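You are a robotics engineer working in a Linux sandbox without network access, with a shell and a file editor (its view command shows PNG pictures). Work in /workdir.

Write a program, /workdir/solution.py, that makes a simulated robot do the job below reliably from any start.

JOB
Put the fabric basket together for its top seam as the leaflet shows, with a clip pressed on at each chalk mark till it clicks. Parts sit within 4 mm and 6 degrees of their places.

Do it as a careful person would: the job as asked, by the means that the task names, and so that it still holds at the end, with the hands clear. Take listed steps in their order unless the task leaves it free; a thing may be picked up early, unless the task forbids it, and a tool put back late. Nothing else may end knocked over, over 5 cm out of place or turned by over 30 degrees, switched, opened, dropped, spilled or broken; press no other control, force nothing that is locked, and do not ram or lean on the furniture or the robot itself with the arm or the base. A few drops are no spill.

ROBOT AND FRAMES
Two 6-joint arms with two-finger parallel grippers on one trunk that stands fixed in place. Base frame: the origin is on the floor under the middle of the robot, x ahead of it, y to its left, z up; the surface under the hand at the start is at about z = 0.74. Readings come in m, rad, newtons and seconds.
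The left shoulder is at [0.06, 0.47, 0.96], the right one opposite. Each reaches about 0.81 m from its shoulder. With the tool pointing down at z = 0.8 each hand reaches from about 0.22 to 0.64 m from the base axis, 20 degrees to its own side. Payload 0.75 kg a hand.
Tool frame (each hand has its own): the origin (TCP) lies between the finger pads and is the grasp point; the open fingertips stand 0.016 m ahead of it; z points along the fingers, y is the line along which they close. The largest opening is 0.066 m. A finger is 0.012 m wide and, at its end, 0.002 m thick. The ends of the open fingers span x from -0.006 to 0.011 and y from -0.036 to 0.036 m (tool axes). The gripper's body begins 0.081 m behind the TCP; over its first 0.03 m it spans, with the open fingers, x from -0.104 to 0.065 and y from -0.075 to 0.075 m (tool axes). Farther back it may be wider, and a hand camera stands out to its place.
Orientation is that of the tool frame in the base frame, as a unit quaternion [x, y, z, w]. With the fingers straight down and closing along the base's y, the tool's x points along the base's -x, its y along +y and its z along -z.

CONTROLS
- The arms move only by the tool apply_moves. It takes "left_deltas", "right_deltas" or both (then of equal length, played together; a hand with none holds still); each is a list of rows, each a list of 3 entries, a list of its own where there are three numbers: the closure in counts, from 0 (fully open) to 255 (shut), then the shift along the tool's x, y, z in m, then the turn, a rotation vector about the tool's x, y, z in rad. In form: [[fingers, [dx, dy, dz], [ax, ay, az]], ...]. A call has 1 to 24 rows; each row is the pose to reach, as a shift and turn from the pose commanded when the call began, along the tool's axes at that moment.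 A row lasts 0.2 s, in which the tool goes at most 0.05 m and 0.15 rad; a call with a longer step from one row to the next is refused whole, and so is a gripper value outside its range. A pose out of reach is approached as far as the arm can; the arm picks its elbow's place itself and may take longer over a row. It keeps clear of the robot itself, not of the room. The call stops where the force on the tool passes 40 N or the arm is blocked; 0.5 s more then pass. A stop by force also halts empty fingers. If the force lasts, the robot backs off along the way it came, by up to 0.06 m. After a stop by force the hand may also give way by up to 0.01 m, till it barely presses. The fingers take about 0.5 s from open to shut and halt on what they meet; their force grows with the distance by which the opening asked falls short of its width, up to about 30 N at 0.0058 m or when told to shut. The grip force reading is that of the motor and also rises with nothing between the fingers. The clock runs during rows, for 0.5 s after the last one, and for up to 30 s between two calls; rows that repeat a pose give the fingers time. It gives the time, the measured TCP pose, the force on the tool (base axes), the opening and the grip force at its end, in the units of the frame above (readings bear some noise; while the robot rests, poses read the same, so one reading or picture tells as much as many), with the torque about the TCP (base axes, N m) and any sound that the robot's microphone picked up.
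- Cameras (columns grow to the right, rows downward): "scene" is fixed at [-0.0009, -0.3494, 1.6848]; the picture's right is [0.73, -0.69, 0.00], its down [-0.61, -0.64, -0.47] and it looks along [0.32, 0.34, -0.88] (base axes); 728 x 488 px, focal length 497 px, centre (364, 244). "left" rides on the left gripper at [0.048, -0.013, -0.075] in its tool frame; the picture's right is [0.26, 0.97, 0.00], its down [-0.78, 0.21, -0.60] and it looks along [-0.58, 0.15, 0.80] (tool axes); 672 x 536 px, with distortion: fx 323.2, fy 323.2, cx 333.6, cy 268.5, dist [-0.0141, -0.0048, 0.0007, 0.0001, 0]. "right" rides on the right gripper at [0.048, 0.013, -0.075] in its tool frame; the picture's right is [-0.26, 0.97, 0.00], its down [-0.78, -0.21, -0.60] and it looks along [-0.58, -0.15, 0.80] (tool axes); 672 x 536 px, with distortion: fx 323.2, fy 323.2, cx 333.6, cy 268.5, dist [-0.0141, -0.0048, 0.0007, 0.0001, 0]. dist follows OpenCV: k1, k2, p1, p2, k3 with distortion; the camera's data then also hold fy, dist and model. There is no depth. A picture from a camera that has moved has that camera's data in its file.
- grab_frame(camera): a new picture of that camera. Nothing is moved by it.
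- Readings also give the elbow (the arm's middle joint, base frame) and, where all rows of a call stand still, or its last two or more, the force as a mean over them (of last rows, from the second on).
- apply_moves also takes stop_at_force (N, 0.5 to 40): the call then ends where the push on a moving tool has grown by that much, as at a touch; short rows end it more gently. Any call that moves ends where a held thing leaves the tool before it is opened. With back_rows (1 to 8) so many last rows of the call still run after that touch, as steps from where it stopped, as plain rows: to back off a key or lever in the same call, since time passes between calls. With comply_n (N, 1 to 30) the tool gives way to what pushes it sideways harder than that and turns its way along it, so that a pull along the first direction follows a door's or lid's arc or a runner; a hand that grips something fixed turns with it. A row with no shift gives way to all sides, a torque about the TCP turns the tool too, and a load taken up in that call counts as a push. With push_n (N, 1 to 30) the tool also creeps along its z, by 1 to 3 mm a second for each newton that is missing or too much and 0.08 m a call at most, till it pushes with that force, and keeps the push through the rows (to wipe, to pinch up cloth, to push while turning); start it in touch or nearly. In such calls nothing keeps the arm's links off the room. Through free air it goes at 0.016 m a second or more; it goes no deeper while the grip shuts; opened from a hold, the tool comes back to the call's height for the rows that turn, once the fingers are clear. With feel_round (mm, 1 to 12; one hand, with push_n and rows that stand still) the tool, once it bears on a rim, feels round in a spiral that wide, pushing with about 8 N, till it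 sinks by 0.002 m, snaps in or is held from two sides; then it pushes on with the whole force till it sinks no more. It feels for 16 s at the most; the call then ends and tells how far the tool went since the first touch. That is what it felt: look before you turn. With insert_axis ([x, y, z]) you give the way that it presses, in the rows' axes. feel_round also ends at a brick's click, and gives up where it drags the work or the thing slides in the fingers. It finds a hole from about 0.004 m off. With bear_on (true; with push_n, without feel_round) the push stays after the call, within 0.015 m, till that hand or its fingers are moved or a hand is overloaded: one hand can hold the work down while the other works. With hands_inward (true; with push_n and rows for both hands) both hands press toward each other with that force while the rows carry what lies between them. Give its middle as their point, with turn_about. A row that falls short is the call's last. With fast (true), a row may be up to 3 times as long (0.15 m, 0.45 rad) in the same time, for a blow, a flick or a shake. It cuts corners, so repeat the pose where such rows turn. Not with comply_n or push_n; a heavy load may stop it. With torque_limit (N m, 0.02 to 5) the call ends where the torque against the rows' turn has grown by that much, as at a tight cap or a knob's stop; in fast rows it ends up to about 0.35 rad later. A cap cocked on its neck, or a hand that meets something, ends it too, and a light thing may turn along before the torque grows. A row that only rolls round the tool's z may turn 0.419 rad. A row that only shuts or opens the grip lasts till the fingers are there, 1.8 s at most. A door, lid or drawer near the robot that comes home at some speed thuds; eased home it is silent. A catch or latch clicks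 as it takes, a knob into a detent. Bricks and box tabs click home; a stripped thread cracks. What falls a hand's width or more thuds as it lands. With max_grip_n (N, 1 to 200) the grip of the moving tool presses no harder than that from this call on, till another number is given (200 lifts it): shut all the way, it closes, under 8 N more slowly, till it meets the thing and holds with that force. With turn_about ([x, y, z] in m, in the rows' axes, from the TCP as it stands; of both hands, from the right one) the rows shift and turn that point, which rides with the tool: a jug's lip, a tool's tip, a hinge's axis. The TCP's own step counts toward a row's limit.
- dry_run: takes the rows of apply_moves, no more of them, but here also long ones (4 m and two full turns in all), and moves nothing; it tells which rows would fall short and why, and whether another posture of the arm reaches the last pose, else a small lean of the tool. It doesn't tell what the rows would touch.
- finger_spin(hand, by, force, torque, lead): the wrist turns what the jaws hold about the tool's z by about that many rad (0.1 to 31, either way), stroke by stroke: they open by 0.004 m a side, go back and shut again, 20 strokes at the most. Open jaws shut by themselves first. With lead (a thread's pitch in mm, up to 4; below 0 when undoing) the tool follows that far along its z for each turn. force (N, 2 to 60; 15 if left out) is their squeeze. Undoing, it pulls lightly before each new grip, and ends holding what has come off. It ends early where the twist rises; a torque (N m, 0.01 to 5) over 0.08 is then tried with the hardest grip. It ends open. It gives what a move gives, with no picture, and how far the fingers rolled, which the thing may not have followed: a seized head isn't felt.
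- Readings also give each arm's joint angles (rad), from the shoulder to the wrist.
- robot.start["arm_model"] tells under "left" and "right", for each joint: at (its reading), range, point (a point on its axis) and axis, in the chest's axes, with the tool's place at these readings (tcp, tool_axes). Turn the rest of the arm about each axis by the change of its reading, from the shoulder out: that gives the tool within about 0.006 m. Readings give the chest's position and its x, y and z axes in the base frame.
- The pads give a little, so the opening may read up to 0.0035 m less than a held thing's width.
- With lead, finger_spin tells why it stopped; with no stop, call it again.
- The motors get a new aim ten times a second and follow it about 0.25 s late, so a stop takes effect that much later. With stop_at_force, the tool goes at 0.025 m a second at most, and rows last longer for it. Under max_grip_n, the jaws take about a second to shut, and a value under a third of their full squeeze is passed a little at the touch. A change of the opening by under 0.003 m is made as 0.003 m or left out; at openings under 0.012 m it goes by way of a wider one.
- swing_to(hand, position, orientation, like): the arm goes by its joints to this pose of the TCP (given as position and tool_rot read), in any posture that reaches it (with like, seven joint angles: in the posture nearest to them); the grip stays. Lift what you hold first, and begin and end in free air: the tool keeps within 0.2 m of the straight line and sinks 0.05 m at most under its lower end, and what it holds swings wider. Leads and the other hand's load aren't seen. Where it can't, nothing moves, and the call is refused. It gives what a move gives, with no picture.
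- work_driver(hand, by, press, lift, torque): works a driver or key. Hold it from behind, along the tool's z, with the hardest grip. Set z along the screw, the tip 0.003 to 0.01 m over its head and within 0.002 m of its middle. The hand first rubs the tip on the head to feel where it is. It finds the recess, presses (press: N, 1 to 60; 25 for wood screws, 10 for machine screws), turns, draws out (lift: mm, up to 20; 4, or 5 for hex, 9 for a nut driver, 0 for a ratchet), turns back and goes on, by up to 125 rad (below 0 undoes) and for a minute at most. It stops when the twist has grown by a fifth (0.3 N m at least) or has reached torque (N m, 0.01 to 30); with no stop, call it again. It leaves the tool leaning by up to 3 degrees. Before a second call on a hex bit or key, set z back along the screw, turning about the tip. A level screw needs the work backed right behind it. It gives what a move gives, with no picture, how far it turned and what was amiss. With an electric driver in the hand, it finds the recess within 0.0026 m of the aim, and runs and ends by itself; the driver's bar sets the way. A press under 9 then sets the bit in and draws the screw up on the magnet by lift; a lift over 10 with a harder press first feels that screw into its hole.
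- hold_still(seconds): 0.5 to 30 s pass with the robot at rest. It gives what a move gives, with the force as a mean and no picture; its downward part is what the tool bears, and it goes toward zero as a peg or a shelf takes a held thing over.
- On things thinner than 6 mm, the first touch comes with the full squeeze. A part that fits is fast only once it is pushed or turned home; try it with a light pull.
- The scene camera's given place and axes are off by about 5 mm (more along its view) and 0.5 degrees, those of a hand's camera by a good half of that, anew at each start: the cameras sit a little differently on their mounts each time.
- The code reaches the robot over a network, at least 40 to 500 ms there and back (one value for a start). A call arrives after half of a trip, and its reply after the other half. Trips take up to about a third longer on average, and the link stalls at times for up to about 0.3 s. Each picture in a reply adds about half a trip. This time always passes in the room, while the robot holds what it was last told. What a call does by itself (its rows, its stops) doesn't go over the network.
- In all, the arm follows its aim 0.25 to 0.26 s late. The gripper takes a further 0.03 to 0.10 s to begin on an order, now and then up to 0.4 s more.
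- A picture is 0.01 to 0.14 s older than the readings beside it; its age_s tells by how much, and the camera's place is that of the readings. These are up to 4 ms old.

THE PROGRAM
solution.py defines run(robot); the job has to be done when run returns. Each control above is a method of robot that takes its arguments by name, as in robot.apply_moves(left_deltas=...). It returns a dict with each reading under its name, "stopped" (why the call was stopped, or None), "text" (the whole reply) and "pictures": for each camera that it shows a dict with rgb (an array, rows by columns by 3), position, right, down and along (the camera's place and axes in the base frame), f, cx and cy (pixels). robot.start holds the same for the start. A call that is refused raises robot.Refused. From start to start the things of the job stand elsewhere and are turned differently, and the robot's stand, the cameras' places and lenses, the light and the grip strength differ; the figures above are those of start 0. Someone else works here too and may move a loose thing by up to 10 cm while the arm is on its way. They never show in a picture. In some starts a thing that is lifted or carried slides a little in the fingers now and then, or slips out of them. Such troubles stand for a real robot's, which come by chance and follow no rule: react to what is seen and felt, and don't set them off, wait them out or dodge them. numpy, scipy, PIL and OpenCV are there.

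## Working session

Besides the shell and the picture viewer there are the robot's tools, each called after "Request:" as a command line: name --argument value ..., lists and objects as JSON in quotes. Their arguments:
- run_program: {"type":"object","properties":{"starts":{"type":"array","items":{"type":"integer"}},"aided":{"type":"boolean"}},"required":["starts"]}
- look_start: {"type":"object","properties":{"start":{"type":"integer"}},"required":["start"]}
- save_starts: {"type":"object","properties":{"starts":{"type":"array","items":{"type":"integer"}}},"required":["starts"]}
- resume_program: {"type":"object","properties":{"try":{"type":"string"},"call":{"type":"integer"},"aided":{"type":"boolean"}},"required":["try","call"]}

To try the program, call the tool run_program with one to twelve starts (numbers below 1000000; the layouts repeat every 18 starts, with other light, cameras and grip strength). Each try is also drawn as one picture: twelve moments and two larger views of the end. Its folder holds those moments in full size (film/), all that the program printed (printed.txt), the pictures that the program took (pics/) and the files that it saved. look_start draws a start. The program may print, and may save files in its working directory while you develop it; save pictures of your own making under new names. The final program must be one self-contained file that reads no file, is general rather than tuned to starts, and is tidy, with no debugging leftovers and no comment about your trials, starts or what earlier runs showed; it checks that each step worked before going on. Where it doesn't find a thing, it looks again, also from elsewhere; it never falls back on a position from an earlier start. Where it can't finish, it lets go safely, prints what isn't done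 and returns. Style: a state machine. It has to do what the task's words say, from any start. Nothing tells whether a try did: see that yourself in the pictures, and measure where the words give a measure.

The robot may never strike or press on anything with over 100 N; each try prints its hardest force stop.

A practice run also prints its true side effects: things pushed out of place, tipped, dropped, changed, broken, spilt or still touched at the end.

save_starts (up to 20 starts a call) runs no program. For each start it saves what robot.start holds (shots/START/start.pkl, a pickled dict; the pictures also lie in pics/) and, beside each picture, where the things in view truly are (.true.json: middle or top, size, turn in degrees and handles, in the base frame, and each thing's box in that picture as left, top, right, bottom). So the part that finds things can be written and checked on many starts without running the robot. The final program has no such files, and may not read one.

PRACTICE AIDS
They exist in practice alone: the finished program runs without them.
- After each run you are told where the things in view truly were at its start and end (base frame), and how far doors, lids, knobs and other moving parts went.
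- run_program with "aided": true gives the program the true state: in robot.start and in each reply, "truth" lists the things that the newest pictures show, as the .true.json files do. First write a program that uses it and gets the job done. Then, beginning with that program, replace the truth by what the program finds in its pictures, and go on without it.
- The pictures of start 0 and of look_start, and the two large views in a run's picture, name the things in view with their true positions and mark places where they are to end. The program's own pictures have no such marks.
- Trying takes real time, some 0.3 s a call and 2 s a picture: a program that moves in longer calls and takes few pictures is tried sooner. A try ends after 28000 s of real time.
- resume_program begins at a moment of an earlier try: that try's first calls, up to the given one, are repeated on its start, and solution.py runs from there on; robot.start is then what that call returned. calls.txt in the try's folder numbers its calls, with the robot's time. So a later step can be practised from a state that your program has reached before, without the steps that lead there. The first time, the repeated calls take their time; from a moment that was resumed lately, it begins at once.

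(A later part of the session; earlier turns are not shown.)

```bash
cd /workdir && cat src/e_arm.py src/f_clips.py
```

```text
# ---------------------------------------------------------------- the arms

SHOULDER = {'left': np.array([0.06, 0.47, 0.96]), 'right': np.array([0.06, -0.47, 0.96])}
FLANGE = np.array([[0, 0, 1], [0, 1, 0], [-1, 0, 0.0]])
UPPER, ELBOW_OFFSET, FOREARM, HAND = 0.3, 0.0596, 0.3, 0.1997
LIMITS = np.array([[-2.9, 2.9], [-1.7, 1.15], [0.55, 3.0], [-2.0, 2.0], [0.3, 2.12], [-2.96, 2.96]])
STICKING = np.array([0.0026, 0.0102, 0.0078, 0.004, 0.0037, 0.003])  # rad that an aim must lead a joint to move it
STIFFNESS = np.array([300, 300, 300, 100, 100, 100])  # N m / rad
OPEN = 0.066


def joints_for(side, pose):
    """The six joint angles for a tool pose; a pose too far away gives a stretched elbow."""
    w = pose.p - HAND * pose.R[:, 2] - SHOULDER[side]
    swing, r = np.arctan2(w[1], w[0]), np.hypot(w[0], w[1])
    link, kink = np.hypot(ELBOW_OFFSET, UPPER), np.arctan2(ELBOW_OFFSET, UPPER)
    bend = np.arccos(np.clip((w @ w - link ** 2 - FOREARM ** 2) / (2 * link * FOREARM), -1, 1))
    lift = np.arctan2(r, w[2]) - np.arctan2(FOREARM * np.sin(bend), link + FOREARM * np.cos(bend)) - kink
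    M = (rz(swing) @ ry(lift + bend + kink - np.pi / 2)).T @ pose.R @ FLANGE.T
    return np.array([swing, lift, bend + kink, np.arctan2(M[1, 0], -M[2, 0]),
                     np.arccos(np.clip(M[0, 0], -1, 1)), np.arctan2(M[0, 1], M[0, 2])])


def pose_at(side, q):
    upper, fore = rz(q[0]) @ ry(q[1]), rz(q[0]) @ ry(q[1] + q[2] - np.pi / 2)
    R = fore @ rx(q[3]) @ ry(q[4]) @ rx(q[5]) @ FLANGE
    return Pose(SHOULDER[side] + upper @ [ELBOW_OFFSET, 0, UPPER] + FOREARM * fore[:, 0] + HAND * R[:, 2], R)


class Setback(Exception):
    """A step didn't work out."""


class Blocked(Setback):
    """A move was out of reach or was stopped on its way."""


class Arm:
    """One arm. Poses are true ones: the joints' offsets are learned from what its camera sees."""

    def __init__(self, robot, side, scene):
        self.robot, self.side, self.scene = robot, side, scene
        self.offset = np.zeros(6)
        self.mount = camera_mount(side)
        self.mounts, self.sightings = [], []
        self.grip, self.gentle, self.load, self.held = 0, False, None, None
        self.take(robot.start)
        self.restart()
        self.balance = white_balance(robot.start['pictures'][side], side)
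        self.learn_mount(robot.start['pictures'][side])

    def take(self, reply):
        read = Pose(reply[self.side + '_position'], Rotation.from_quat(reply[self.side + '_tool_rot']).as_matrix())
        self.q = joints_for(self.side, read)
        self.gap = reply[self.side + '_finger_gap']
        self.force = np.array(reply[self.side + '_wrist_force'])
        self.heard = str(reply.get('heard', ''))

    def restart(self):
        """Takes the measured joints as the commanded ones."""
        self.want, self.aim = self.q.copy(), self.q.copy()
        self.way, self.bias, self.biases = np.zeros(6), np.zeros(6), []

    @property
    def now(self):
        return pose_at(self.side, self.q + self.offset)

    @property
    def goal(self):
        return pose_at(self.side, self.want + self.offset)

    def joints(self, pose):
        return joints_for(self.side, pose) - self.offset

    def leeway(self, *poses):
        """How far (rad) the joints stay inside their working range at the poses; negative out of reach."""
        q = np.array([self.joints(pose) for pose in poses])
        return min((q - LIMITS[:, 0]).min(), (LIMITS[:, 1] - q).min())

    def room(self, pose, obstacles):
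        """The room to spare around the hand, its load and the elbow."""
        q = self.joints(pose)
        carried = pose.inv()(SHOULDER[self.side] + rz(q[0]) @ ry(q[1]) @ [0, 0, UPPER] + 0.035 * np.vstack([np.eye(3), -np.eye(3)]))
        if self.load:
            carried = np.vstack([carried, self.held(self.load.P[::len(self.load.P) // 150 + 1])])
        return clearance(pose, round(self.gap, 3), obstacles, carried)

    # ------------------------------------------------------------ moving

    def aims_for(self, path):
        """The aims that make the joints follow a path: each leads its joint by the friction's share."""
        aims = []
        for q in path:
            self.way = np.clip(self.way + (q - self.want) / 0.001, -1, 1)
            self.want = q
            aims.append(q + self.bias + STICKING * self.way)
        return aims

    def send(self, aims, **options):
        """Plays joint aims, one a row; steps that are too long for a row are split."""
        path, last = [], self.aim
        for q in aims:
            far, angle = pose_at(self.side, last).apart(pose_at(self.side, q))
            n = int(max(far / 0.045, angle / 0.135, np.abs(q - last).max() / 0.2)) + 1
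            path += [last + (q - last) * (i + 1) / n for i in range(n)]
            last = q
        for first in range(0, len(path), 24):
            part = path[first:first + 24]
            back = pose_at(self.side, self.aim).inv()
            steps = [back * pose_at(self.side, q) for q in part]
            rows = [[self.grip, s.p.tolist(), turn_of(s.R).tolist()] for s in steps]
            reply = self.robot.apply_moves(**{self.side + '_deltas': rows}, **options)
            self.take(reply)
            DEV.setdefault('moves', []).append((DEV['robot'].n, self.side, np.array([self.aim] + part), self.q, self.force, self.grip, self.want))  #D
            self.aim = part[-1]
            if reply['stopped']:
                self.restart()
                raise Blocked(reply['stopped'])
            if 'out of reach' in reply['text'] or np.abs(self.q - self.aim).max() > 0.1:
                self.reset_aim()
                raise Blocked('the arm has fallen short')

    def reset_aim(self):
        """After a row that fell short, the commanded pose is unknown: a short swing upward sets it anew."""
        self.restart()
        q = self.joints(self.raised(self.goal, self.goal.p[2] + 0.02))
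        pose = pose_at(self.side, q)
        self.take(self.robot.swing_to(hand=self.side, position=pose.p.tolist(), like=np.insert(q, 2, 0).tolist(),
                                      orientation=Rotation.from_matrix(pose.R).as_quat().tolist()))
        self.want = self.aim = q

    def straight(self, start, pose, step):
        if self.leeway(pose) < min(-0.05, self.leeway(start)):
            raise Blocked('out of reach')
        far, angle = start.apart(pose)
        n = int(max(far, 0.25 * angle) / step) + 1
        return [self.joints(start.toward(pose, (i + 1) / n)) for i in range(n)]

    def line(self, *poses, step=0.02, **options):
        """Straight moves through the poses, with at most `step` metres a row."""
        path = sum((self.straight(a, b, step) for a, b in zip((self.goal,) + poses, poses)), [])
        self.send(self.aims_for(path), **options)

    def raised(self, pose, height):
        """The pose at a height or above it, drawn toward the shoulder where reach demands it."""
        high = pose.shifted(0, 0, max(0, height - pose.p[2]))
        inward = unit((SHOULDER[self.side] - pose.p) * [1, 1, 0])
        need = min(0, self.leeway(pose))
        return max((high.shifted(inward * d) for d in np.arange(0, 0.2, 0.005)), key=lambda p: min(need, self.leeway(p)))

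    def rise(self, by, step=0.008):
        self.line(self.raised(self.goal, self.goal.p[2] + by), step=step)

    def travel(self, pose, step=0.035):
        """Up to the lowest height that is free, across by the joints and down again."""
        start, obstacles = self.goal, self.scene.obstacles(self)
        for height in np.arange(min(start.p[2], pose.p[2]), 1.07, 0.015):
            ends = self.raised(start, height), self.raised(pose, height)
            a, b = self.joints(ends[0]), self.joints(ends[1])
            n = int(max(ends[0].apart(ends[1])[0], 0.27 * np.abs(a - b).max()) / step) + 1
            across = [a + (b - a) * i / n for i in range(n + 1)]
            if all(self.room(pose_at(self.side, q + self.offset), obstacles) > 0.015 for q in across):
                break
        up, down = self.straight(start, ends[0], step), self.straight(ends[1], pose, step)
        aims = self.aims_for(up)
        if self.biases:
            self.bias = min(self.biases, key=lambda known: np.abs(known[0] - down[-1]) @ [2, 2, 2, 1, 1, 0.3])[1]
        self.send(aims + self.aims_for(across[1:] + down))

    def arrive(self, pose, point=(0, 0, 0), within=0.001, weights=np.diag([1, 1, 0.6]), rise=0.02, tries=3):
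        """Comes down onto a pose by a short stroke, which friction lets repeat well, till `point` is on its place."""
        q, top = self.joints(pose), self.raised(pose, pose.p[2] + rise)
        onward = np.where(self.joints(pose.shifted(0, 0, -0.01)) - q > -0.0005, 1, -1)
        run_up = onward * np.array([0.005, 0.003, 0.005, 0.008, 0.006, 0.012])
        stroke = [self.joints(top.toward(pose, s)) - (1 - s) * run_up for s in (0, 0.25, 0.5, 0.7, 0.87, 1)]
        for _ in range(tries):
            self.send(self.aims_for(self.straight(self.goal, top, 0.02)[:-1] + stroke[:1] + stroke))
            now = self.now
            miss, twist = pose(point) - now(point), turn_of(pose.R @ now.R.T)
            log('      stroke', (weights @ miss) * 1000, twist * 1000)  #D
            if np.linalg.norm(weights @ miss) < within and np.linalg.norm(twist) < 0.009:
                break
            twist *= ramp(np.linalg.norm(twist), 0.002, 0.008)
            self.bias = self.bias + 0.9 * (self.joints(pose.turned(turn(twist), pose(point)).shifted(miss)) - q)
        self.biases = [(q, self.bias)] + self.biases[:40]
        if np.linalg.norm(miss) > 0.006:
            self.bias, self.biases = np.zeros(6), []
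            raise Blocked('something is in the way')

    def sink(self, *poses, step=0.002, **options):
        """Goes down through the poses; a setback if the load stays behind."""
        self.line(*poses, step=step, **options)
        log('      sink', (self.now.p - self.goal.p) * 1000, turn_of(self.now.R @ self.goal.R.T) * 1000, self.force)  #D
        if self.now.p[2] - self.goal.p[2] > 0.0025 and self.force[2] > 5.5:
            raise Blocked('it does not go in')

    def press(self, *newtons):
        """Pushes straight down with one force after the other, a row each."""
        drop = np.array([self.goal.p[2] - pose_at(self.side, self.want + self.offset + 1e-4 * e).p[2] for e in np.eye(6)])
        rest, = self.aims_for([self.want])
        self.send([rest + force * drop / 1e-4 / STIFFNESS for force in newtons])

    def fingers(self, gap):
        grip = int(round(255 * (1 - gap / OPEN)))
        if gap > 0:
            self.load = self.held = None
        if grip != self.grip:
            self.grip = grip
            self.send([self.aim] * 2, **({'max_grip_n': 200} if self.gentle else {}))
            self.gentle = False

    def squeeze(self, newtons):
        """Limits the grip's force till the fingers move next."""
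        self.gentle = True
        self.send([self.aim] * 2, max_grip_n=newtons)

    @property
    def holding(self):
        return self.load is not None and self.gap > 0.0006

    # ------------------------------------------------------------ looking

    def look(self):
        picture = self.robot.grab_frame(camera=self.side)['pictures'][self.side]
        if self.gap > 0.064 and len(self.mounts) < 7:
            self.learn_mount(picture)
        shot = Shot(picture, self.now * self.mount, self.balance)
        shot.q = self.q
        hide_fingers(shot, self.now, self.gap)
        return shot

    def learn_mount(self, picture):
        mount, share = find_mount(picture, self.side, self.gap)
        if share > 0.5:
            nominal = camera_mount(self.side).R
            self.mounts.append(np.r_[mount.p, turn_of(mount.R @ nominal.T)])
            x = np.median(self.mounts, 0)
            self.mount = Pose(x[:3], turn(x[3:]) @ nominal)

    def learn(self, shot, pose, level, height, name):
        """Refits the joints' offsets to all sightings of upright things, which stood still under one name."""
        seen = shot.camera.inv() * pose * Pose([0, 0, height])
        self.sightings.append((name, level + height, shot.q, seen))

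        def misses(offset):
            groups = {}
            for key, z, q, seen in self.sightings:
                groups.setdefault(key, []).append((pose_at(self.side, q + offset) * self.mount * seen, z))
            out = [offset / 0.025]
            for group in groups.values():
                v = np.array([np.r_[T.p - [0, 0, z], T.R[:2, 2], wrap(T.yaw - group[0][0].yaw, np.pi)] for T, z in group])
                out.append(((v - np.median(v, 0) * [1, 1, 0, 0, 0, 1]) / [0.001, 0.001, 0.001, 0.007, 0.007, 0.004]).ravel())
            return np.concatenate(out)

        self.offset = least_squares(misses, self.offset, loss='soft_l1', x_scale=0.01, max_nfev=15).x
        shot.camera = pose_at(self.side, shot.q + self.offset) * self.mount
        return shot.camera * seen * Pose([0, 0, -height])

    def view(self, point, distance, yaw, slant):
        """The tool pose that shows a point in the free part of the picture, looking along yaw, slant from upright."""
        R = rz(yaw) @ ry(rad(25) - slant) @ DOWN
        sight = unit(self.mount.R @ [0, -0.2, 1])
        return Pose(point - R @ (self.mount.p + distance * sight), R)

    def look_at(self, point, distance, swing=0.0, slant=25):
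        """Looks at a point, swung (degrees) from the direction that the shoulder sees it in, as far as there is room."""
        outward, obstacles = np.arctan2(*(point - SHOULDER[self.side])[1::-1]), self.scene.obstacles(self)
        changes = [(a, b, c) for a in range(-180, 180, 20) for b in range(-25, 40, 5) for c in (1, 1.25, 1.6)]
        for a, b, c in sorted(changes, key=lambda x: np.hypot(x[0] / 2, x[1]) + 45 * (x[2] - 1)):
            pose = self.view(point, distance * c, outward + rad(swing + a), rad(slant + b))
            if self.leeway(pose, pose.shifted(0, 0, 0.02)) > 0.08 and self.room(pose, obstacles) > 0.018:
                self.travel(pose)
                return self.look()
        raise Blocked('there is no place to look from')


# ---------------------------------------------------------------- clips

CLIP_MIDDLE = np.array([0, 0, 0.018])
ATTITUDES = {'upright': Pose(), 'on its side': Pose([-0.018, 0, 0.007], ry(rad(90))),
             'on a leg': Pose([0, 0.018, 0.0113], rx(rad(99))), 'on its head': Pose([0, 0, 0.033], rx(np.pi))}


def green_spots(shot):
    """The places of green blobs that have about the size of a clip."""
    _, _, stats, middles = cv2.connectedComponentsWithStats((shot.colour('green') > 0.6).astype(np.uint8))
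    spots = shot.on_level(middles[1:], TABLE + 0.021)
    area = stats[1:, 4] * (1000 * np.linalg.norm(spots - shot.camera.p, axis=1) / shot.f[0]) ** 2
    return spots[(area > 70) & (area < 2500)]


class Clip:
    """A loose clip: its attitude, and the level frame that it rests on."""

    def __init__(self, attitude, base, share=1.0):
        self.attitude, self.base, self.share = attitude, base, share

    @property
    def pose(self):
        return self.base * ATTITUDES[self.attitude]

    @property
    def middle(self):
        return self.pose(CLIP_MIDDLE)


def floor_misfit(points, levels, rack):
    """For places and the levels that a clip would rest on there: 0 where the rack allows that, else 1."""
    x, y, _ = rack.inv()(points).T
    out = np.maximum(np.abs(x), np.abs(y)) - 0.1425
    astride = (np.abs(x[:, None] - np.array(CLIP_RAILS) / 1000).min(1) < 0.005) & (np.abs(y) < 0.125)
    return 1.0 - np.select([levels == TABLE, levels == BOARD], [out > -0.003, out < 0.006], astride)


def match_clip(shots, spot, rack, others, reach=0.016):
    """The clip near a spot, from its silhouettes in some pictures."""
    point = np.r_[spot[:2], TABLE + 0.02]
    kinds = [(name, yaw) for name in ATTITUDES for yaw in rad(np.arange(0, 360 if 'its side' in name or 'leg' in name else 180, 15))]
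    levels = np.repeat([TABLE, BOARD, RAIL], len(lattice(reach, 0.001)))
    shifts = np.tile(lattice(reach, 0.001), (3, 1)) + (levels - BOARD)[:, None] * UP
    poses = [Clip(name, flat(*point[:2], BOARD, yaw)).pose for name, yaw in kinds]
    patches = [Patch(shot, point, 1.2, others) for shot in shots]
    scores = sum(patch.scores(CLIP, poses, shifts, 1) for patch in patches)
    scores -= 25 * len(shots) * floor_misfit(point + shifts, levels, rack)
    found = []
    for i in np.argsort(-scores.max(1))[:6]:
        base = flat(*point[:2], BOARD, kinds[i][1]).shifted(shifts[scores[i].argmax()])
        each = [refine_clip(shot, Clip(kinds[i][0], base), others, 0.0025, 9) for shot in shots]
        each[-1].share = np.mean([clip.share for clip in each])
        yaw = np.mean([wrap(clip.base.yaw - base.yaw) for clip in each]) + base.yaw
        found.append(Clip(kinds[i][0], flat(*each[-1].base.p, yaw), each[-1].share))
    log('      match', [(c.attitude, round(np.degrees(c.base.yaw)), round(c.base.p[2] * 1000 - 740), round(float(c.share), 2)) for c in found])  #D
    return max(found, key=lambda clip: clip.share)


def refine_clip(shot, clip, others, reach, swing):
    """A clip's place and turn from one picture, within reach (m) and swing (degrees) of what is known."""
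    patch = Patch(shot, clip.middle, 2, others)
    poses = [Clip(clip.attitude, clip.base * flat(0, 0, 0, a)).pose for a in rad(np.arange(-swing, swing + 1, 3))]
    pose, _ = best_match([patch], CLIP, poses, lattice(reach, 0.0005))
    return Clip(clip.attitude, pose * ATTITUDES[clip.attitude].inv(), patch.overlap(CLIP, pose))


def held_clip(shot, tool, held):
    """Where a clip sits between the pads, which let it slide and turn only in their plane."""
    guess = tool * held
    middle, angles = guess(CLIP_MIDDLE), np.arange(-32, 33, 4)
    shifts = lattice(0.009, 0.00075, tool.R[:, 0], tool.R[:, 2])
    patch = Patch(shot, middle, 2)
    pose, _ = best_match([patch], CLIP, [guess.turned(turn(rad(a) * tool.R[:, 1]), middle) for a in angles], shifts,
                         bonus=-1500 * np.linalg.norm(shifts, axis=1) - 0.6 * np.abs(angles)[:, None])
    fit = fit_outline(shot, CLIP, pose, (0.001, 0.001, 0.001, 0.02, 0.02, 0.01), (3,), pivot=CLIP_MIDDLE)
    fit.share = patch.overlap(CLIP, fit.pose)
    return fit


FINGERTIP = np.array([0.003, 0, 0.016])


def clip_grip(closing, lean):
    """A tool pose in a clip's frame. closing 0 or 180: across its legs; lean 0: from over its head (degrees)."""
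    R = rz(rad(closing)) @ ry(rad(lean)) @ DOWN
    if closing % 180:
        aim = [0, 0, 0.025] + 0.002 * R[:, 2]
    else:
        aim = [0, 0, 0.0255] if abs(lean) <= 20 else [0, 0, 0.014] + 0.002 * R[:, 2]
    return Pose(aim - R @ FINGERTIP, R)


CLIP_GRIPS = [clip_grip(closing, lean) for closing in (0, 180, 90, 270)
              for lean in (range(-115, 116, 5) if closing % 180 else range(-180, 180, 5))]


def slope(tool):
    """How far (degrees) the fingers are from pointing straight down."""
    return 180 - np.degrees(tool.tilt)
```

```bash
cd /workdir && cat src/a_geom.py src/c_models.py src/d_hand.py dev/xlib.py
```

```text
from functools import lru_cache
from itertools import product

import numpy as np
import cv2
from scipy.optimize import least_squares
from scipy.spatial.transform import Rotation

rad = np.radians
DOWN = np.diag([-1.0, 1.0, -1.0])
UP = np.array([0.0, 0.0, 1.0])


# ---------------------------------------------------------------- geometry

def turn(vector):
    return cv2.Rodrigues(np.asarray(vector, float))[0]


def turn_of(R):
    return Rotation.from_matrix(R).as_rotvec()


def rx(a):
    return turn([a, 0, 0])


def ry(a):
    return turn([0, a, 0])


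def rz(a):
    return turn([0, 0, a])


def unit(v):
    return v / (np.linalg.norm(v, axis=-1, keepdims=True) + 1e-12)


def wrap(a, period=2 * np.pi):
    return (a + period / 2) % period - period / 2


class Pose:
    """A rigid placement: position p and rotation R."""

    def __init__(self, p=(0, 0, 0), R=None):
        self.p = np.array(p, float)
        self.R = np.eye(3) if R is None else np.array(R, float)

    def __mul__(self, other):
        return Pose(self.p + self.R @ other.p, self.R @ other.R)

    def __call__(self, points):
        return np.asarray(points, float) @ self.R.T + self.p

    def inv(self):
        return Pose(-self.R.T @ self.p, self.R.T)

    def shifted(self, *d):
        return Pose(self.p + np.ravel(d), self.R)

    def turned(self, R, about):
        """Turned by R, given in the outer axes, about an outer point."""
        return Pose(about + R @ (self.p - about), R @ self.R)

    def toward(self, other, share):
        return Pose(self.p + share * (other.p - self.p),
                    self.R @ turn(share * turn_of(self.R.T @ other.R)))

    def apart(self, other):
        return np.linalg.norm(self.p - other.p), np.linalg.norm(turn_of(self.R.T @ other.R))

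    @property
    def yaw(self):
        return np.arctan2(self.R[1, 0], self.R[0, 0])

    @property
    def tilt(self):
        return np.arccos(np.clip(self.R[2, 2], -1, 1))


def flat(x, y, z, yaw=0.0):
    return Pose([x, y, z], rz(yaw))


# ---------------------------------------------------------------- the parts (mm, origin under the middle)

TABLE, BOARD, RAIL, MAT, RIM = 0.74, 0.748, 0.753, 0.748, 0.1
MARKS = (-63, -21, 21, 63)
CLIP_RAILS, SLOTS = (-108, -48), (12, 66, 116)


def add_shell(m):
    m.block((-94, -69, 0), (94, 69, 4), 'red', outline='')
    for s in (-1, 1):
        m.block((-92, s * 70, 0.4), (92, s * 67, 100), 'red', 1.4, 'x', 5)
        m.block((s * 95, -67, 0.4), (s * 92, 67, 100), 'red', 1.4, 'y', 5)
        for x in MARKS:
            m.block((x - 1.35, s * 70.4, 72), (x + 1.35, s * 66.6, 100.4), 'chalk', spacing=3)
        for t in (-1, 1):
            m.edge((s * 88.7, t * 63.7, 6), (s * 88.7, t * 63.7, 94), (s, 0, 0), (0, t, 0), 6.3, 'red')
    return m


def add_lining(m, z=0, ribs='xyz'):
    m.block((-87, -62, z), (87, 62, z + 3), 'cloth', outline='')
    for s in (-1, 1):
        m.block((-87, s * 63.5, z), (87, s * 61, z + 96), 'cloth', 1.1, 'x', 9)
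        m.block((s * 88.5, -62, z), (s * 86, 62, z + 96), 'cloth', 1.1, 'y', 9)
        for t in (-1, 1):
            m.block((s * 86.5, t * 63.5, z + 5), (s * 78.5, t * 66.5, z + 94), 'cloth', 1, ribs)
            m.block((s * 88.5, t * 61.5, z + 5), (s * 91.5, t * 53.5, z + 94), 'cloth', 1, ribs)
    return m


def add_pad(m):
    m.block((-83.5, -58.5, 0), (83.5, 58.5, 4), 'red', 1.5, 'xy', 3)
    return m.block((-13, -2, 4), (13, 2, 34), 'tab', 1, spacing=2)


def basket_model(padded):
    m = add_lining(add_shell(Model()), 4, 'xy')
    for s in (-1, 1):
        m.block((-92, s * 67, 4), (92, s * 63.5, 94), 'gap', outline='')
        m.block((s * 92, -67, 4), (s * 88.5, 67, 94), 'gap', outline='')
    if padded:
        m.block((-83.5, -58.5, 7), (83.5, 58.5, 11), 'red', outline='')
    return m.done()


def rack_model():
    m = Model(8).block((-142.5, -142.5, 0), (142.5, 142.5, 7.9), 'wood', outline='')
    m.block((-140.3, -140.3, 7.9), (140.3, 140.3, 8), 'felt', outline='xy', margin=3)
    for x in CLIP_RAILS:
        m.block((x - 4.2, -119.5, 8), (x + 4.2, 119.5, 32), 'wood', 0.6, 'xyz', 1.5)
    for x in SLOTS:
        for s in (-1, 1):
            m.block((x + s * 1.7, -140, 8), (x + s * 9, 140, 30), 'wood', 0.6, 'y', 2)
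    return m.done()


def card_model(length, height):
    return Model(2.5).block((-length / 2, -1, 0), (length / 2, 1, height), 'card', 0.2, margin=0.5).done()


def handle_model():
    m = Model(2.5)
    for s in (-1, 1):
        m.block((s * 32, -1, 0), (s * 52, 1, 52), 'strap', 0.2, 'z', 0.5)
        for t in (-1, 1):
            m.edge((s * 33, t * 0.8, 0.2), (s * 51, t * 0.8, 0.2), (0, t, 0), (0, 0, -1), 0.2, 'strap')
    for a in rad(np.arange(-85, 90, 10)):
        m.block((-4.6, -1, 32), (4.6, 1, 52), 'strap', 0.2, 'x', 1.5, 3.5, Pose([0, 0, 52], ry(a)))
    return m.done()


def clip_model(L=7, H=33, hw=6, lo=8, li=5.5, lz=19, sz=21, nz=24.5):
    m = Model(1.5).block((-L, -hw, lz), (L, hw, H), 'green', 0.1).block((-L, -lo + 1, lz), (L, lo - 1, (sz + nz) / 2), 'green', 0.1, 'z')
    for s in (-1, 1):
        m.block((-L, s * li, 3), (L, s * lo, sz), 'green', 0.1, 'xz')
        m.block((-L, s * (li + 1.2), 0), (L, s * lo, 3), 'green', 0.1)
    return m.done()


SHELL, LINING, PAD = add_shell(Model()).done(), add_lining(Model()).done(), add_pad(Model()).done()
LINED, BASKET = basket_model(False), basket_model(True)
RACK, CLIP, HANDLE = rack_model(), clip_model(), handle_model()
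LONG_CARD, SHORT_CARD = card_model(154, 92), card_model(104, 58)


def obstacle(*blocks):
    m = Model().block(*blocks[0], 'solid', outline='z', spacing=1000)
    for low, high in blocks[1:]:
        m.block(low, high, 'solid', outline='')
    return m.done()


WALLS = [((-95, s * 61, 0), (95, s * 71, 100)) for s in (-1, 1)] + [((s * 86, -70, 0), (s * 95, 70, 100)) for s in (-1, 1)]
BASKET_BULK = obstacle(((-95, -70, 0), (95, 70, 11)), ((-15, -4, 0), (15, 4, 42)), *WALLS)
HANDLE_BULK = obstacle(((-52, -3, 0), (52, 3, 82)), ((-38, -3, 0), (38, 3, 104)))
CLIP_BULK, SPOT_BULK = obstacle(((-7, -8, 0), (7, 8, 33))), obstacle(((-14, -14, 0), (14, 14, 43)))
SHELL_BULK, MAT_BULK = obstacle(*WALLS), obstacle(((-260, -180, 0), (260, 180, 110)))
HAND_BULK = obstacle(((-106, -76, -230), (66, 76, 16)))
SIDE_WALL = obstacle(((-600, -700, 0), (600, -432, 800)))
BASE_PLATE = obstacle(((-400, -700, 0), (190, 700, 95)))
STREWN_BULK = obstacle(((-200, -190, 0), (0, 230, 46)))


def rim_pattern(points):
    """For places (mm) on the rim's level: masks of the shell, the open gap, the lining, the marks and the rim's borders."""
    x, y = np.abs(points[..., 0]), np.abs(points[..., 1])
    out = np.hypot(np.maximum(x - 88.7, 0), np.maximum(y - 63.7, 0)) + np.minimum(np.maximum(x - 88.7, y - 63.7), 0) - 3.3
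    into = 4.5 - np.hypot(np.maximum(x - 84, 0), np.maximum(y - 59, 0))
    ribs = (np.abs(x - 82.5) < 4) & (np.abs(y - 65) < 1.5) | (np.abs(x - 90) < 1.5) & (np.abs(y - 57.5) < 4)
    shell, chalk = np.abs(out - 1.5) < 1.5, np.abs(np.abs(x - 42) - 21) < 1.35
    borders = [b & (side * (x - y - 25) > 0) for b in (np.abs(out - 4) < 1, np.abs(into - 3.5) < 1) for side in (-1, 1)]
    return [shell & ~chalk, (out < 0) & (into < 0) & ~ribs, (np.abs(into - 1.25) < 1.25) | ribs, shell & chalk] + borders


def match_rim(shot, basket, spot, others, half=36, reach=12):
    """Shifts the basket till the pattern of its rim around a spot explains the picture's colours best.

    half is in mm, reach in quarters of a mm. The share of the fit is that of the colours' variance.
    """
    cells = np.arange(-4 * half, 4 * half + 1) / 4
    grid = np.stack(np.meshgrid(cells, cells, [0]), -1)[:, :, 0] + 1000 * spot
    at = shot.project(basket(grid / 1000))
    seen = cv2.erode(shot.sample(shot.uncovered(others), at), np.ones((2 * reach + 1,) * 2)) > 0.99
    masks = [(m & seen).astype(np.float32)[reach:-reach, reach:-reach] for m in rim_pattern(grid)]
    n = np.array([m.sum() + 1e-3 for m in masks])[:, None, None]
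    r, g, _ = cv2.split(shot.sample(shot.rgb, at))
    explained = total = 0
    for image in (np.maximum(r, g), np.maximum(r - g, 0)):
        sums = np.array([cv2.matchTemplate(image, m, cv2.TM_CCORR) for m in masks])
        mean = sums.sum(0) ** 2 / n.sum()
        explained += (sums ** 2 / n).sum(0) - mean
        total += cv2.matchTemplate(image ** 2, sum(masks), cv2.TM_CCORR) - mean
    shifts = lattice(reach / 4000, 0.00025, (0, 1, 0), (1, 0, 0))
    shares = (explained / (total + 1)).ravel()
    best = (shares - 4000 * (shifts ** 2).sum(1)).argmax()
    return Fit(basket * Pose(shifts[best]), shares[best], int(n[:3].min() / 16))


# ---------------------------------------------------------------- the hand as its camera sees it

def camera_mount(side):
    s = 1 if side == 'right' else -1
    u, _, v = np.linalg.svd(np.array([[-0.2565 * s, 0.9665, 0.001], [-0.7763, -0.206 * s, -0.5957],
                                      [-0.5759, -0.153 * s, 0.803]]).T)
    return Pose([0.0483, 0.0127 * s, -0.0748], u @ v)


# A finger in mm of the tool frame, y counted outward from its pad: hulls, then three straight edges.
FINGER_HULLS = (
    [(9, 0, 14), (-2, 0, 14), (9, 1.5, 14), (-2, 1.5, 14), (14.5, 12, -14), (14, 1, -14), (-22, 4, -48), (-22, 20, -48),
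     (14, 2, -48), (14, 24, -48)],
    [(x, y, z) for x, z, low, high in ((14.5, -16, 1, 12), (22, -42, 4, 24), (27.5, -48, 5, 27), (28, -54, 5, 27),
                                       (20, -64, 3, 27), (-24, -64, 3, 27)) for y in (low, high)],
    [(x, y, z) for x, z in ((19, -58), (19, -70), (-30, -58), (-30, -70)) for y in (-2, 34)])
FINGER_EDGES = (((6.5, 0, 13.6), (0.5, -0.15, 13.3), 5), ((-3.4, 0.4, 9), (-16.3, 3.8, -30), 20),
                ((9.6, 1.1, 10), (14, 10.3, -11), 20))


def hide_fingers(shot, tool, gap, margin=5):
    mask = np.zeros((shot.h, shot.w), np.uint8)
    for s in (-1, 1):
        for hull in FINGER_HULLS:
            at = shot.project(tool(np.array(hull) * [1, s, 1] / 1000 + [0, s * gap / 2, 0]))
            cv2.fillConvexPoly(mask, cv2.convexHull(np.round(at).astype(np.int32)), 1)
    mask = cv2.dilate(mask, cv2.getStructuringElement(cv2.MORPH_ELLIPSE, (2 * margin + 1,) * 2))
    mask[:2] = mask[-2:] = mask[:, :2] = mask[:, -2:] = 1
    shot.free = (1 - mask).astype(np.float32)


def white_balance(picture, side):
    """The gains that give the open fingers their usual grey."""
    shot = Shot(picture, camera_mount(side))
    hide_fingers(shot, Pose(), 0.066, 0)
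    grey = np.median(shot.rgb[cv2.erode(1 - shot.free, np.ones((15, 15))) > 0.5], 0) + 1
    return np.clip(np.array([1.06, 1, 0.97]) * grey[1] / grey, 0.85, 1.15) ** 0.8


def find_mount(picture, side, gap):
    """Where the camera sits on the hand, from the edges of the open fingers. Gives pose and share."""
    shot, nominal = Shot(picture), camera_mount(side)
    P, T, inner = [], [], []
    for s in (-1, 1):
        for a, b, n in FINGER_EDGES:
            line = np.linspace(a, b, n) * [1, s, 1] / 1000 + [0, s * gap / 2, 0]
            P.append(line)
            T.append(np.tile(line[-1] - line[0], (n, 1)))
            inner.append(np.tile([0.002, s * (gap / 2 + 0.003), -0.005], (n, 1)))
    P, T, inner = np.vstack(P), np.vstack(T), np.vstack(inner)
    spread = np.array([0.002, 0.002, 0.003, 0.007, 0.007, 0.007])
    x = np.zeros(6)

    def seen(x, points=P):
        shot.camera = Pose(nominal.p + x[:3], turn(x[3:]) @ nominal.R)
        return shot.project(points)

    for reach in (22, 14, 8, 4, 2):
        at = seen(x)
        normal = unit((seen(x, P + 0.01 * T) - at)[:, ::-1] * [1, -1])
        normal *= np.sign(((at - seen(x, inner)) * normal).sum(1))[:, None]
        offset, clear = find_edges(shot, at, normal, [('light', -1)] * len(P), reach)
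        goal = at + offset[:, None] * normal
        for width in np.geomspace(reach, max(0.2 * reach, 0.7), 5):
            miss = ((goal - seen(x)) * normal).sum(1)
            J = np.stack([((seen(x + 1e-6 * e) - seen(x)) * normal).sum(1) / 1e-6 for e in np.eye(6)], 1)
            weight = ramp(clear, 0.05, 0.3) / (1 + (miss / width) ** 2) / (1 + width) ** 2
            x = x + np.linalg.solve(J.T @ (J * weight[:, None]) + np.diag(spread ** -2),
                                    J.T @ (weight * miss) - x / spread ** 2)
    seen(x)
    return shot.camera, np.mean((np.abs(miss) < 1.5) & (clear > 0.1))


@lru_cache
def hand_points(gap):
    """Points on the hand's surface (tool frame), and the room that each of them needs."""
    sections = np.array([(16, -3, 9, 0, 2), (-14, -11, 15, 0, 12), (-48, -22, 28, 3, 27), (-78, -22, 22, 0, 32)])
    points = []
    for z in (16, 12, 8, 3, -3, -10, -20, -30, -40, -50, -64):
        _, x0, x1, y0, y1 = (np.interp(-z, -sections[:, 0], column) for column in sections.T)
        points += [(x, s * (500 * gap + y), z) for x in np.linspace(x0, x1, 4) for y in (y0, y1) for s in (-1, 1)]
    for low, high in (((-22, -76, -102), (22, 76, -78)), ((40, -28, -92), (66, 28, -68)),
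                      ((-106, -30, -140), (-48, 30, -88)), ((-32, -34, -215), (32, 34, -102))):
        box = np.stack(np.meshgrid(*(np.linspace(a, b, int((b - a) / 16) + 2) for a, b in zip(low, high))), -1).reshape(-1, 3)
        points += list(box[((box == low) | (box == high)).any(1)])
    points = np.array(points) / 1000
    return points, np.interp(-points[:, 2], (-0.016, 0.08), (0.0005, 0.006))


def clearance(pose, gap, obstacles, carried=np.zeros((0, 3))):
    """How much room (m) the hand has to spare at a pose, with the points that it carries."""
    points, need = hand_points(gap)
    points, need = pose(np.vstack([points, carried])), np.r_[need, np.zeros(len(carried))]
    room = points[:, 2] - TABLE
    for model, place in obstacles:
        local = place.inv()(points)
        near = (np.abs(local - model.bounds.mean(0)) < np.ptp(model.bounds, axis=0) / 2 + 0.03).all(1)
        if near.any():
            room[near] = np.minimum(room[near], -model.depth_in(local[near]))
    return min(0.024, (room - need).min())


import pickle, time
np.set_printoptions(precision=2, suppress=True, linewidth=200)
def pp(T): return f"{T.p*1000} yaw {np.degrees(T.yaw):.1f} lean {np.degrees(T.R[:2,2])}"
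def pv(T): return f"{T.p*1000} rot {np.degrees(turn_of(T.R))}"
class Counting:
    def __init__(s, robot, n=0): s.r, s.n, s.start, s.Refused, s.last = robot, n, robot.start, robot.Refused, robot.start
    def __getattr__(s, k):
        f = getattr(s.r, k)
        def g(**a):
            s.n += 1; r = f(**a); s.last = r if 'time_s' in r else s.last
            if 'truth' in r and r.get('pictures'): DEV['truth'] = r['truth']
            if r.get('stopped') or r.get('heard'): log('   ##', r.get('stopped'), r.get('heard'))
            return r
        return g
DEV = {'robot': None, 'truth': [], 'n': 0, 'log': None}
def log(*a):
    if DEV['log'] is None: DEV['log'] = open('log.txt', 'w')
    print(f"[{DEV['robot'].n if DEV['robot'] else 0}]", *a, file=DEV['log'], flush=True)
def draw(shot, fits, name, k=1.5):
    im = cv2.resize(np.clip(shot.rgb[:, :, ::-1], 0, 255).astype(np.uint8), None, fx=k, fy=k, interpolation=cv2.INTER_CUBIC)
    for f in fits:
        if not hasattr(f, 'debug'): continue
        for a, g in zip(f.debug[0], f.debug[2]):
            cv2.circle(im, tuple(((a + 0.5) * k * 16 - 8).astype(int).tolist()), 16, (0, 255, 0) if g else (255, 0, 255), -1, cv2.LINE_AA, 4)
    n = DEV['robot'].n if DEV['robot'] else 0
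    cv2.imwrite(f'd{n:04d}_{name}.jpg', im)
    d = dict(shot.__dict__, camera=(shot.camera.p, shot.camera.R), read=None, maps={}, rgb=cv2.imencode('.png', np.clip(shot.rgb, 0, 255).astype(np.uint8))[1], free=cv2.imencode('.png', shot.free.astype(np.uint8))[1])
    d = {k: v for k, v in d.items() if not isinstance(v, Pose)}
    pickle.dump((d, [(f.pose.p, f.pose.R) for f in fits]), open(f'd{n:04d}_{name}.pkl', 'wb'))
def tell(*names):
    for t in DEV['truth']:
        if any(n in t['name'] for n in names): log('   TRUE', t['name'], t['centre'], t['yaw'], t['tilt'], t['foot_top_z'])
def freeze(x):
    if isinstance(x, Scene) and DEV.get('in_scene'): return ('@s',)
    for k, v in globals().items():
        if v is x and k.isupper() and not isinstance(x, (int, float, str, bool, type(None), tuple, np.ndarray)): return ('@g', k)
    if isinstance(x, Counting): return ('@r',)
    if isinstance(x, Shot): return None
    if type(x) is dict: return ('@d', [(freeze(k), freeze(v)) for k, v in x.items()])
    if type(x) in (list, tuple): return ('@l' if type(x) is list else '@t', [freeze(v) for v in x])
    if type(x).__name__ in globals() and hasattr(x, '__dict__') and type(x).__module__ == Pose.__module__: return ('@o', type(x).__name__, {k: freeze(v) for k, v in x.__dict__.items() if k not in ('reply', 'debug')})
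    return x
def thaw(x):
    if type(x) is not tuple: return x
    if x[0] == '@g': return globals()[x[1]]
    if x[0] == '@r': return DEV['robot']
    if x[0] == '@s': return None
    if x[0] == '@d': return {thaw(k): thaw(v) for k, v in x[1]}
    if x[0] in ('@l', '@t'): return (list if x[0] == '@l' else tuple)(thaw(v) for v in x[1])
    o = object.__new__(globals()[x[1]]); o.__dict__.update({k: thaw(v) for k, v in x[2].items()}); return o
def checkpoint(job, state):
    log('STATE', state, f"t={DEV['robot'].last.get('time_s',0):.0f}")
    pickle.dump(DEV.get('moves'), open('moves.pkl', 'wb'))
    DEV['in_scene'] = True; sc = freeze({k: v for k, v in job.scene.__dict__.items() if k != 'arms'})
    pickle.dump(((freeze(job), sc), state), open(f"c{DEV['robot'].n:04d}_{state}.ck", 'wb'))
RESUME = None
def dev_job(robot):
    if not RESUME:
        DEV['robot'] = Counting(robot); return Job(DEV['robot']), 'survey'
    DEV['robot'] = Counting(robot, RESUME[1]); j, state = pickle.loads(RESUME[0]); job = thaw(j[0])
    job.scene = object.__new__(Scene); job.scene.__dict__.update(thaw(j[1])); job.scene.arms = [job.left, job.right]; job.left.scene = job.right.scene = job.scene; job.place = job.scene.place
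    for a in (job.left, job.right): a.take(robot.start); a.__dict__.setdefault('gentle', False)
    return job, RESUME[2] or state
```

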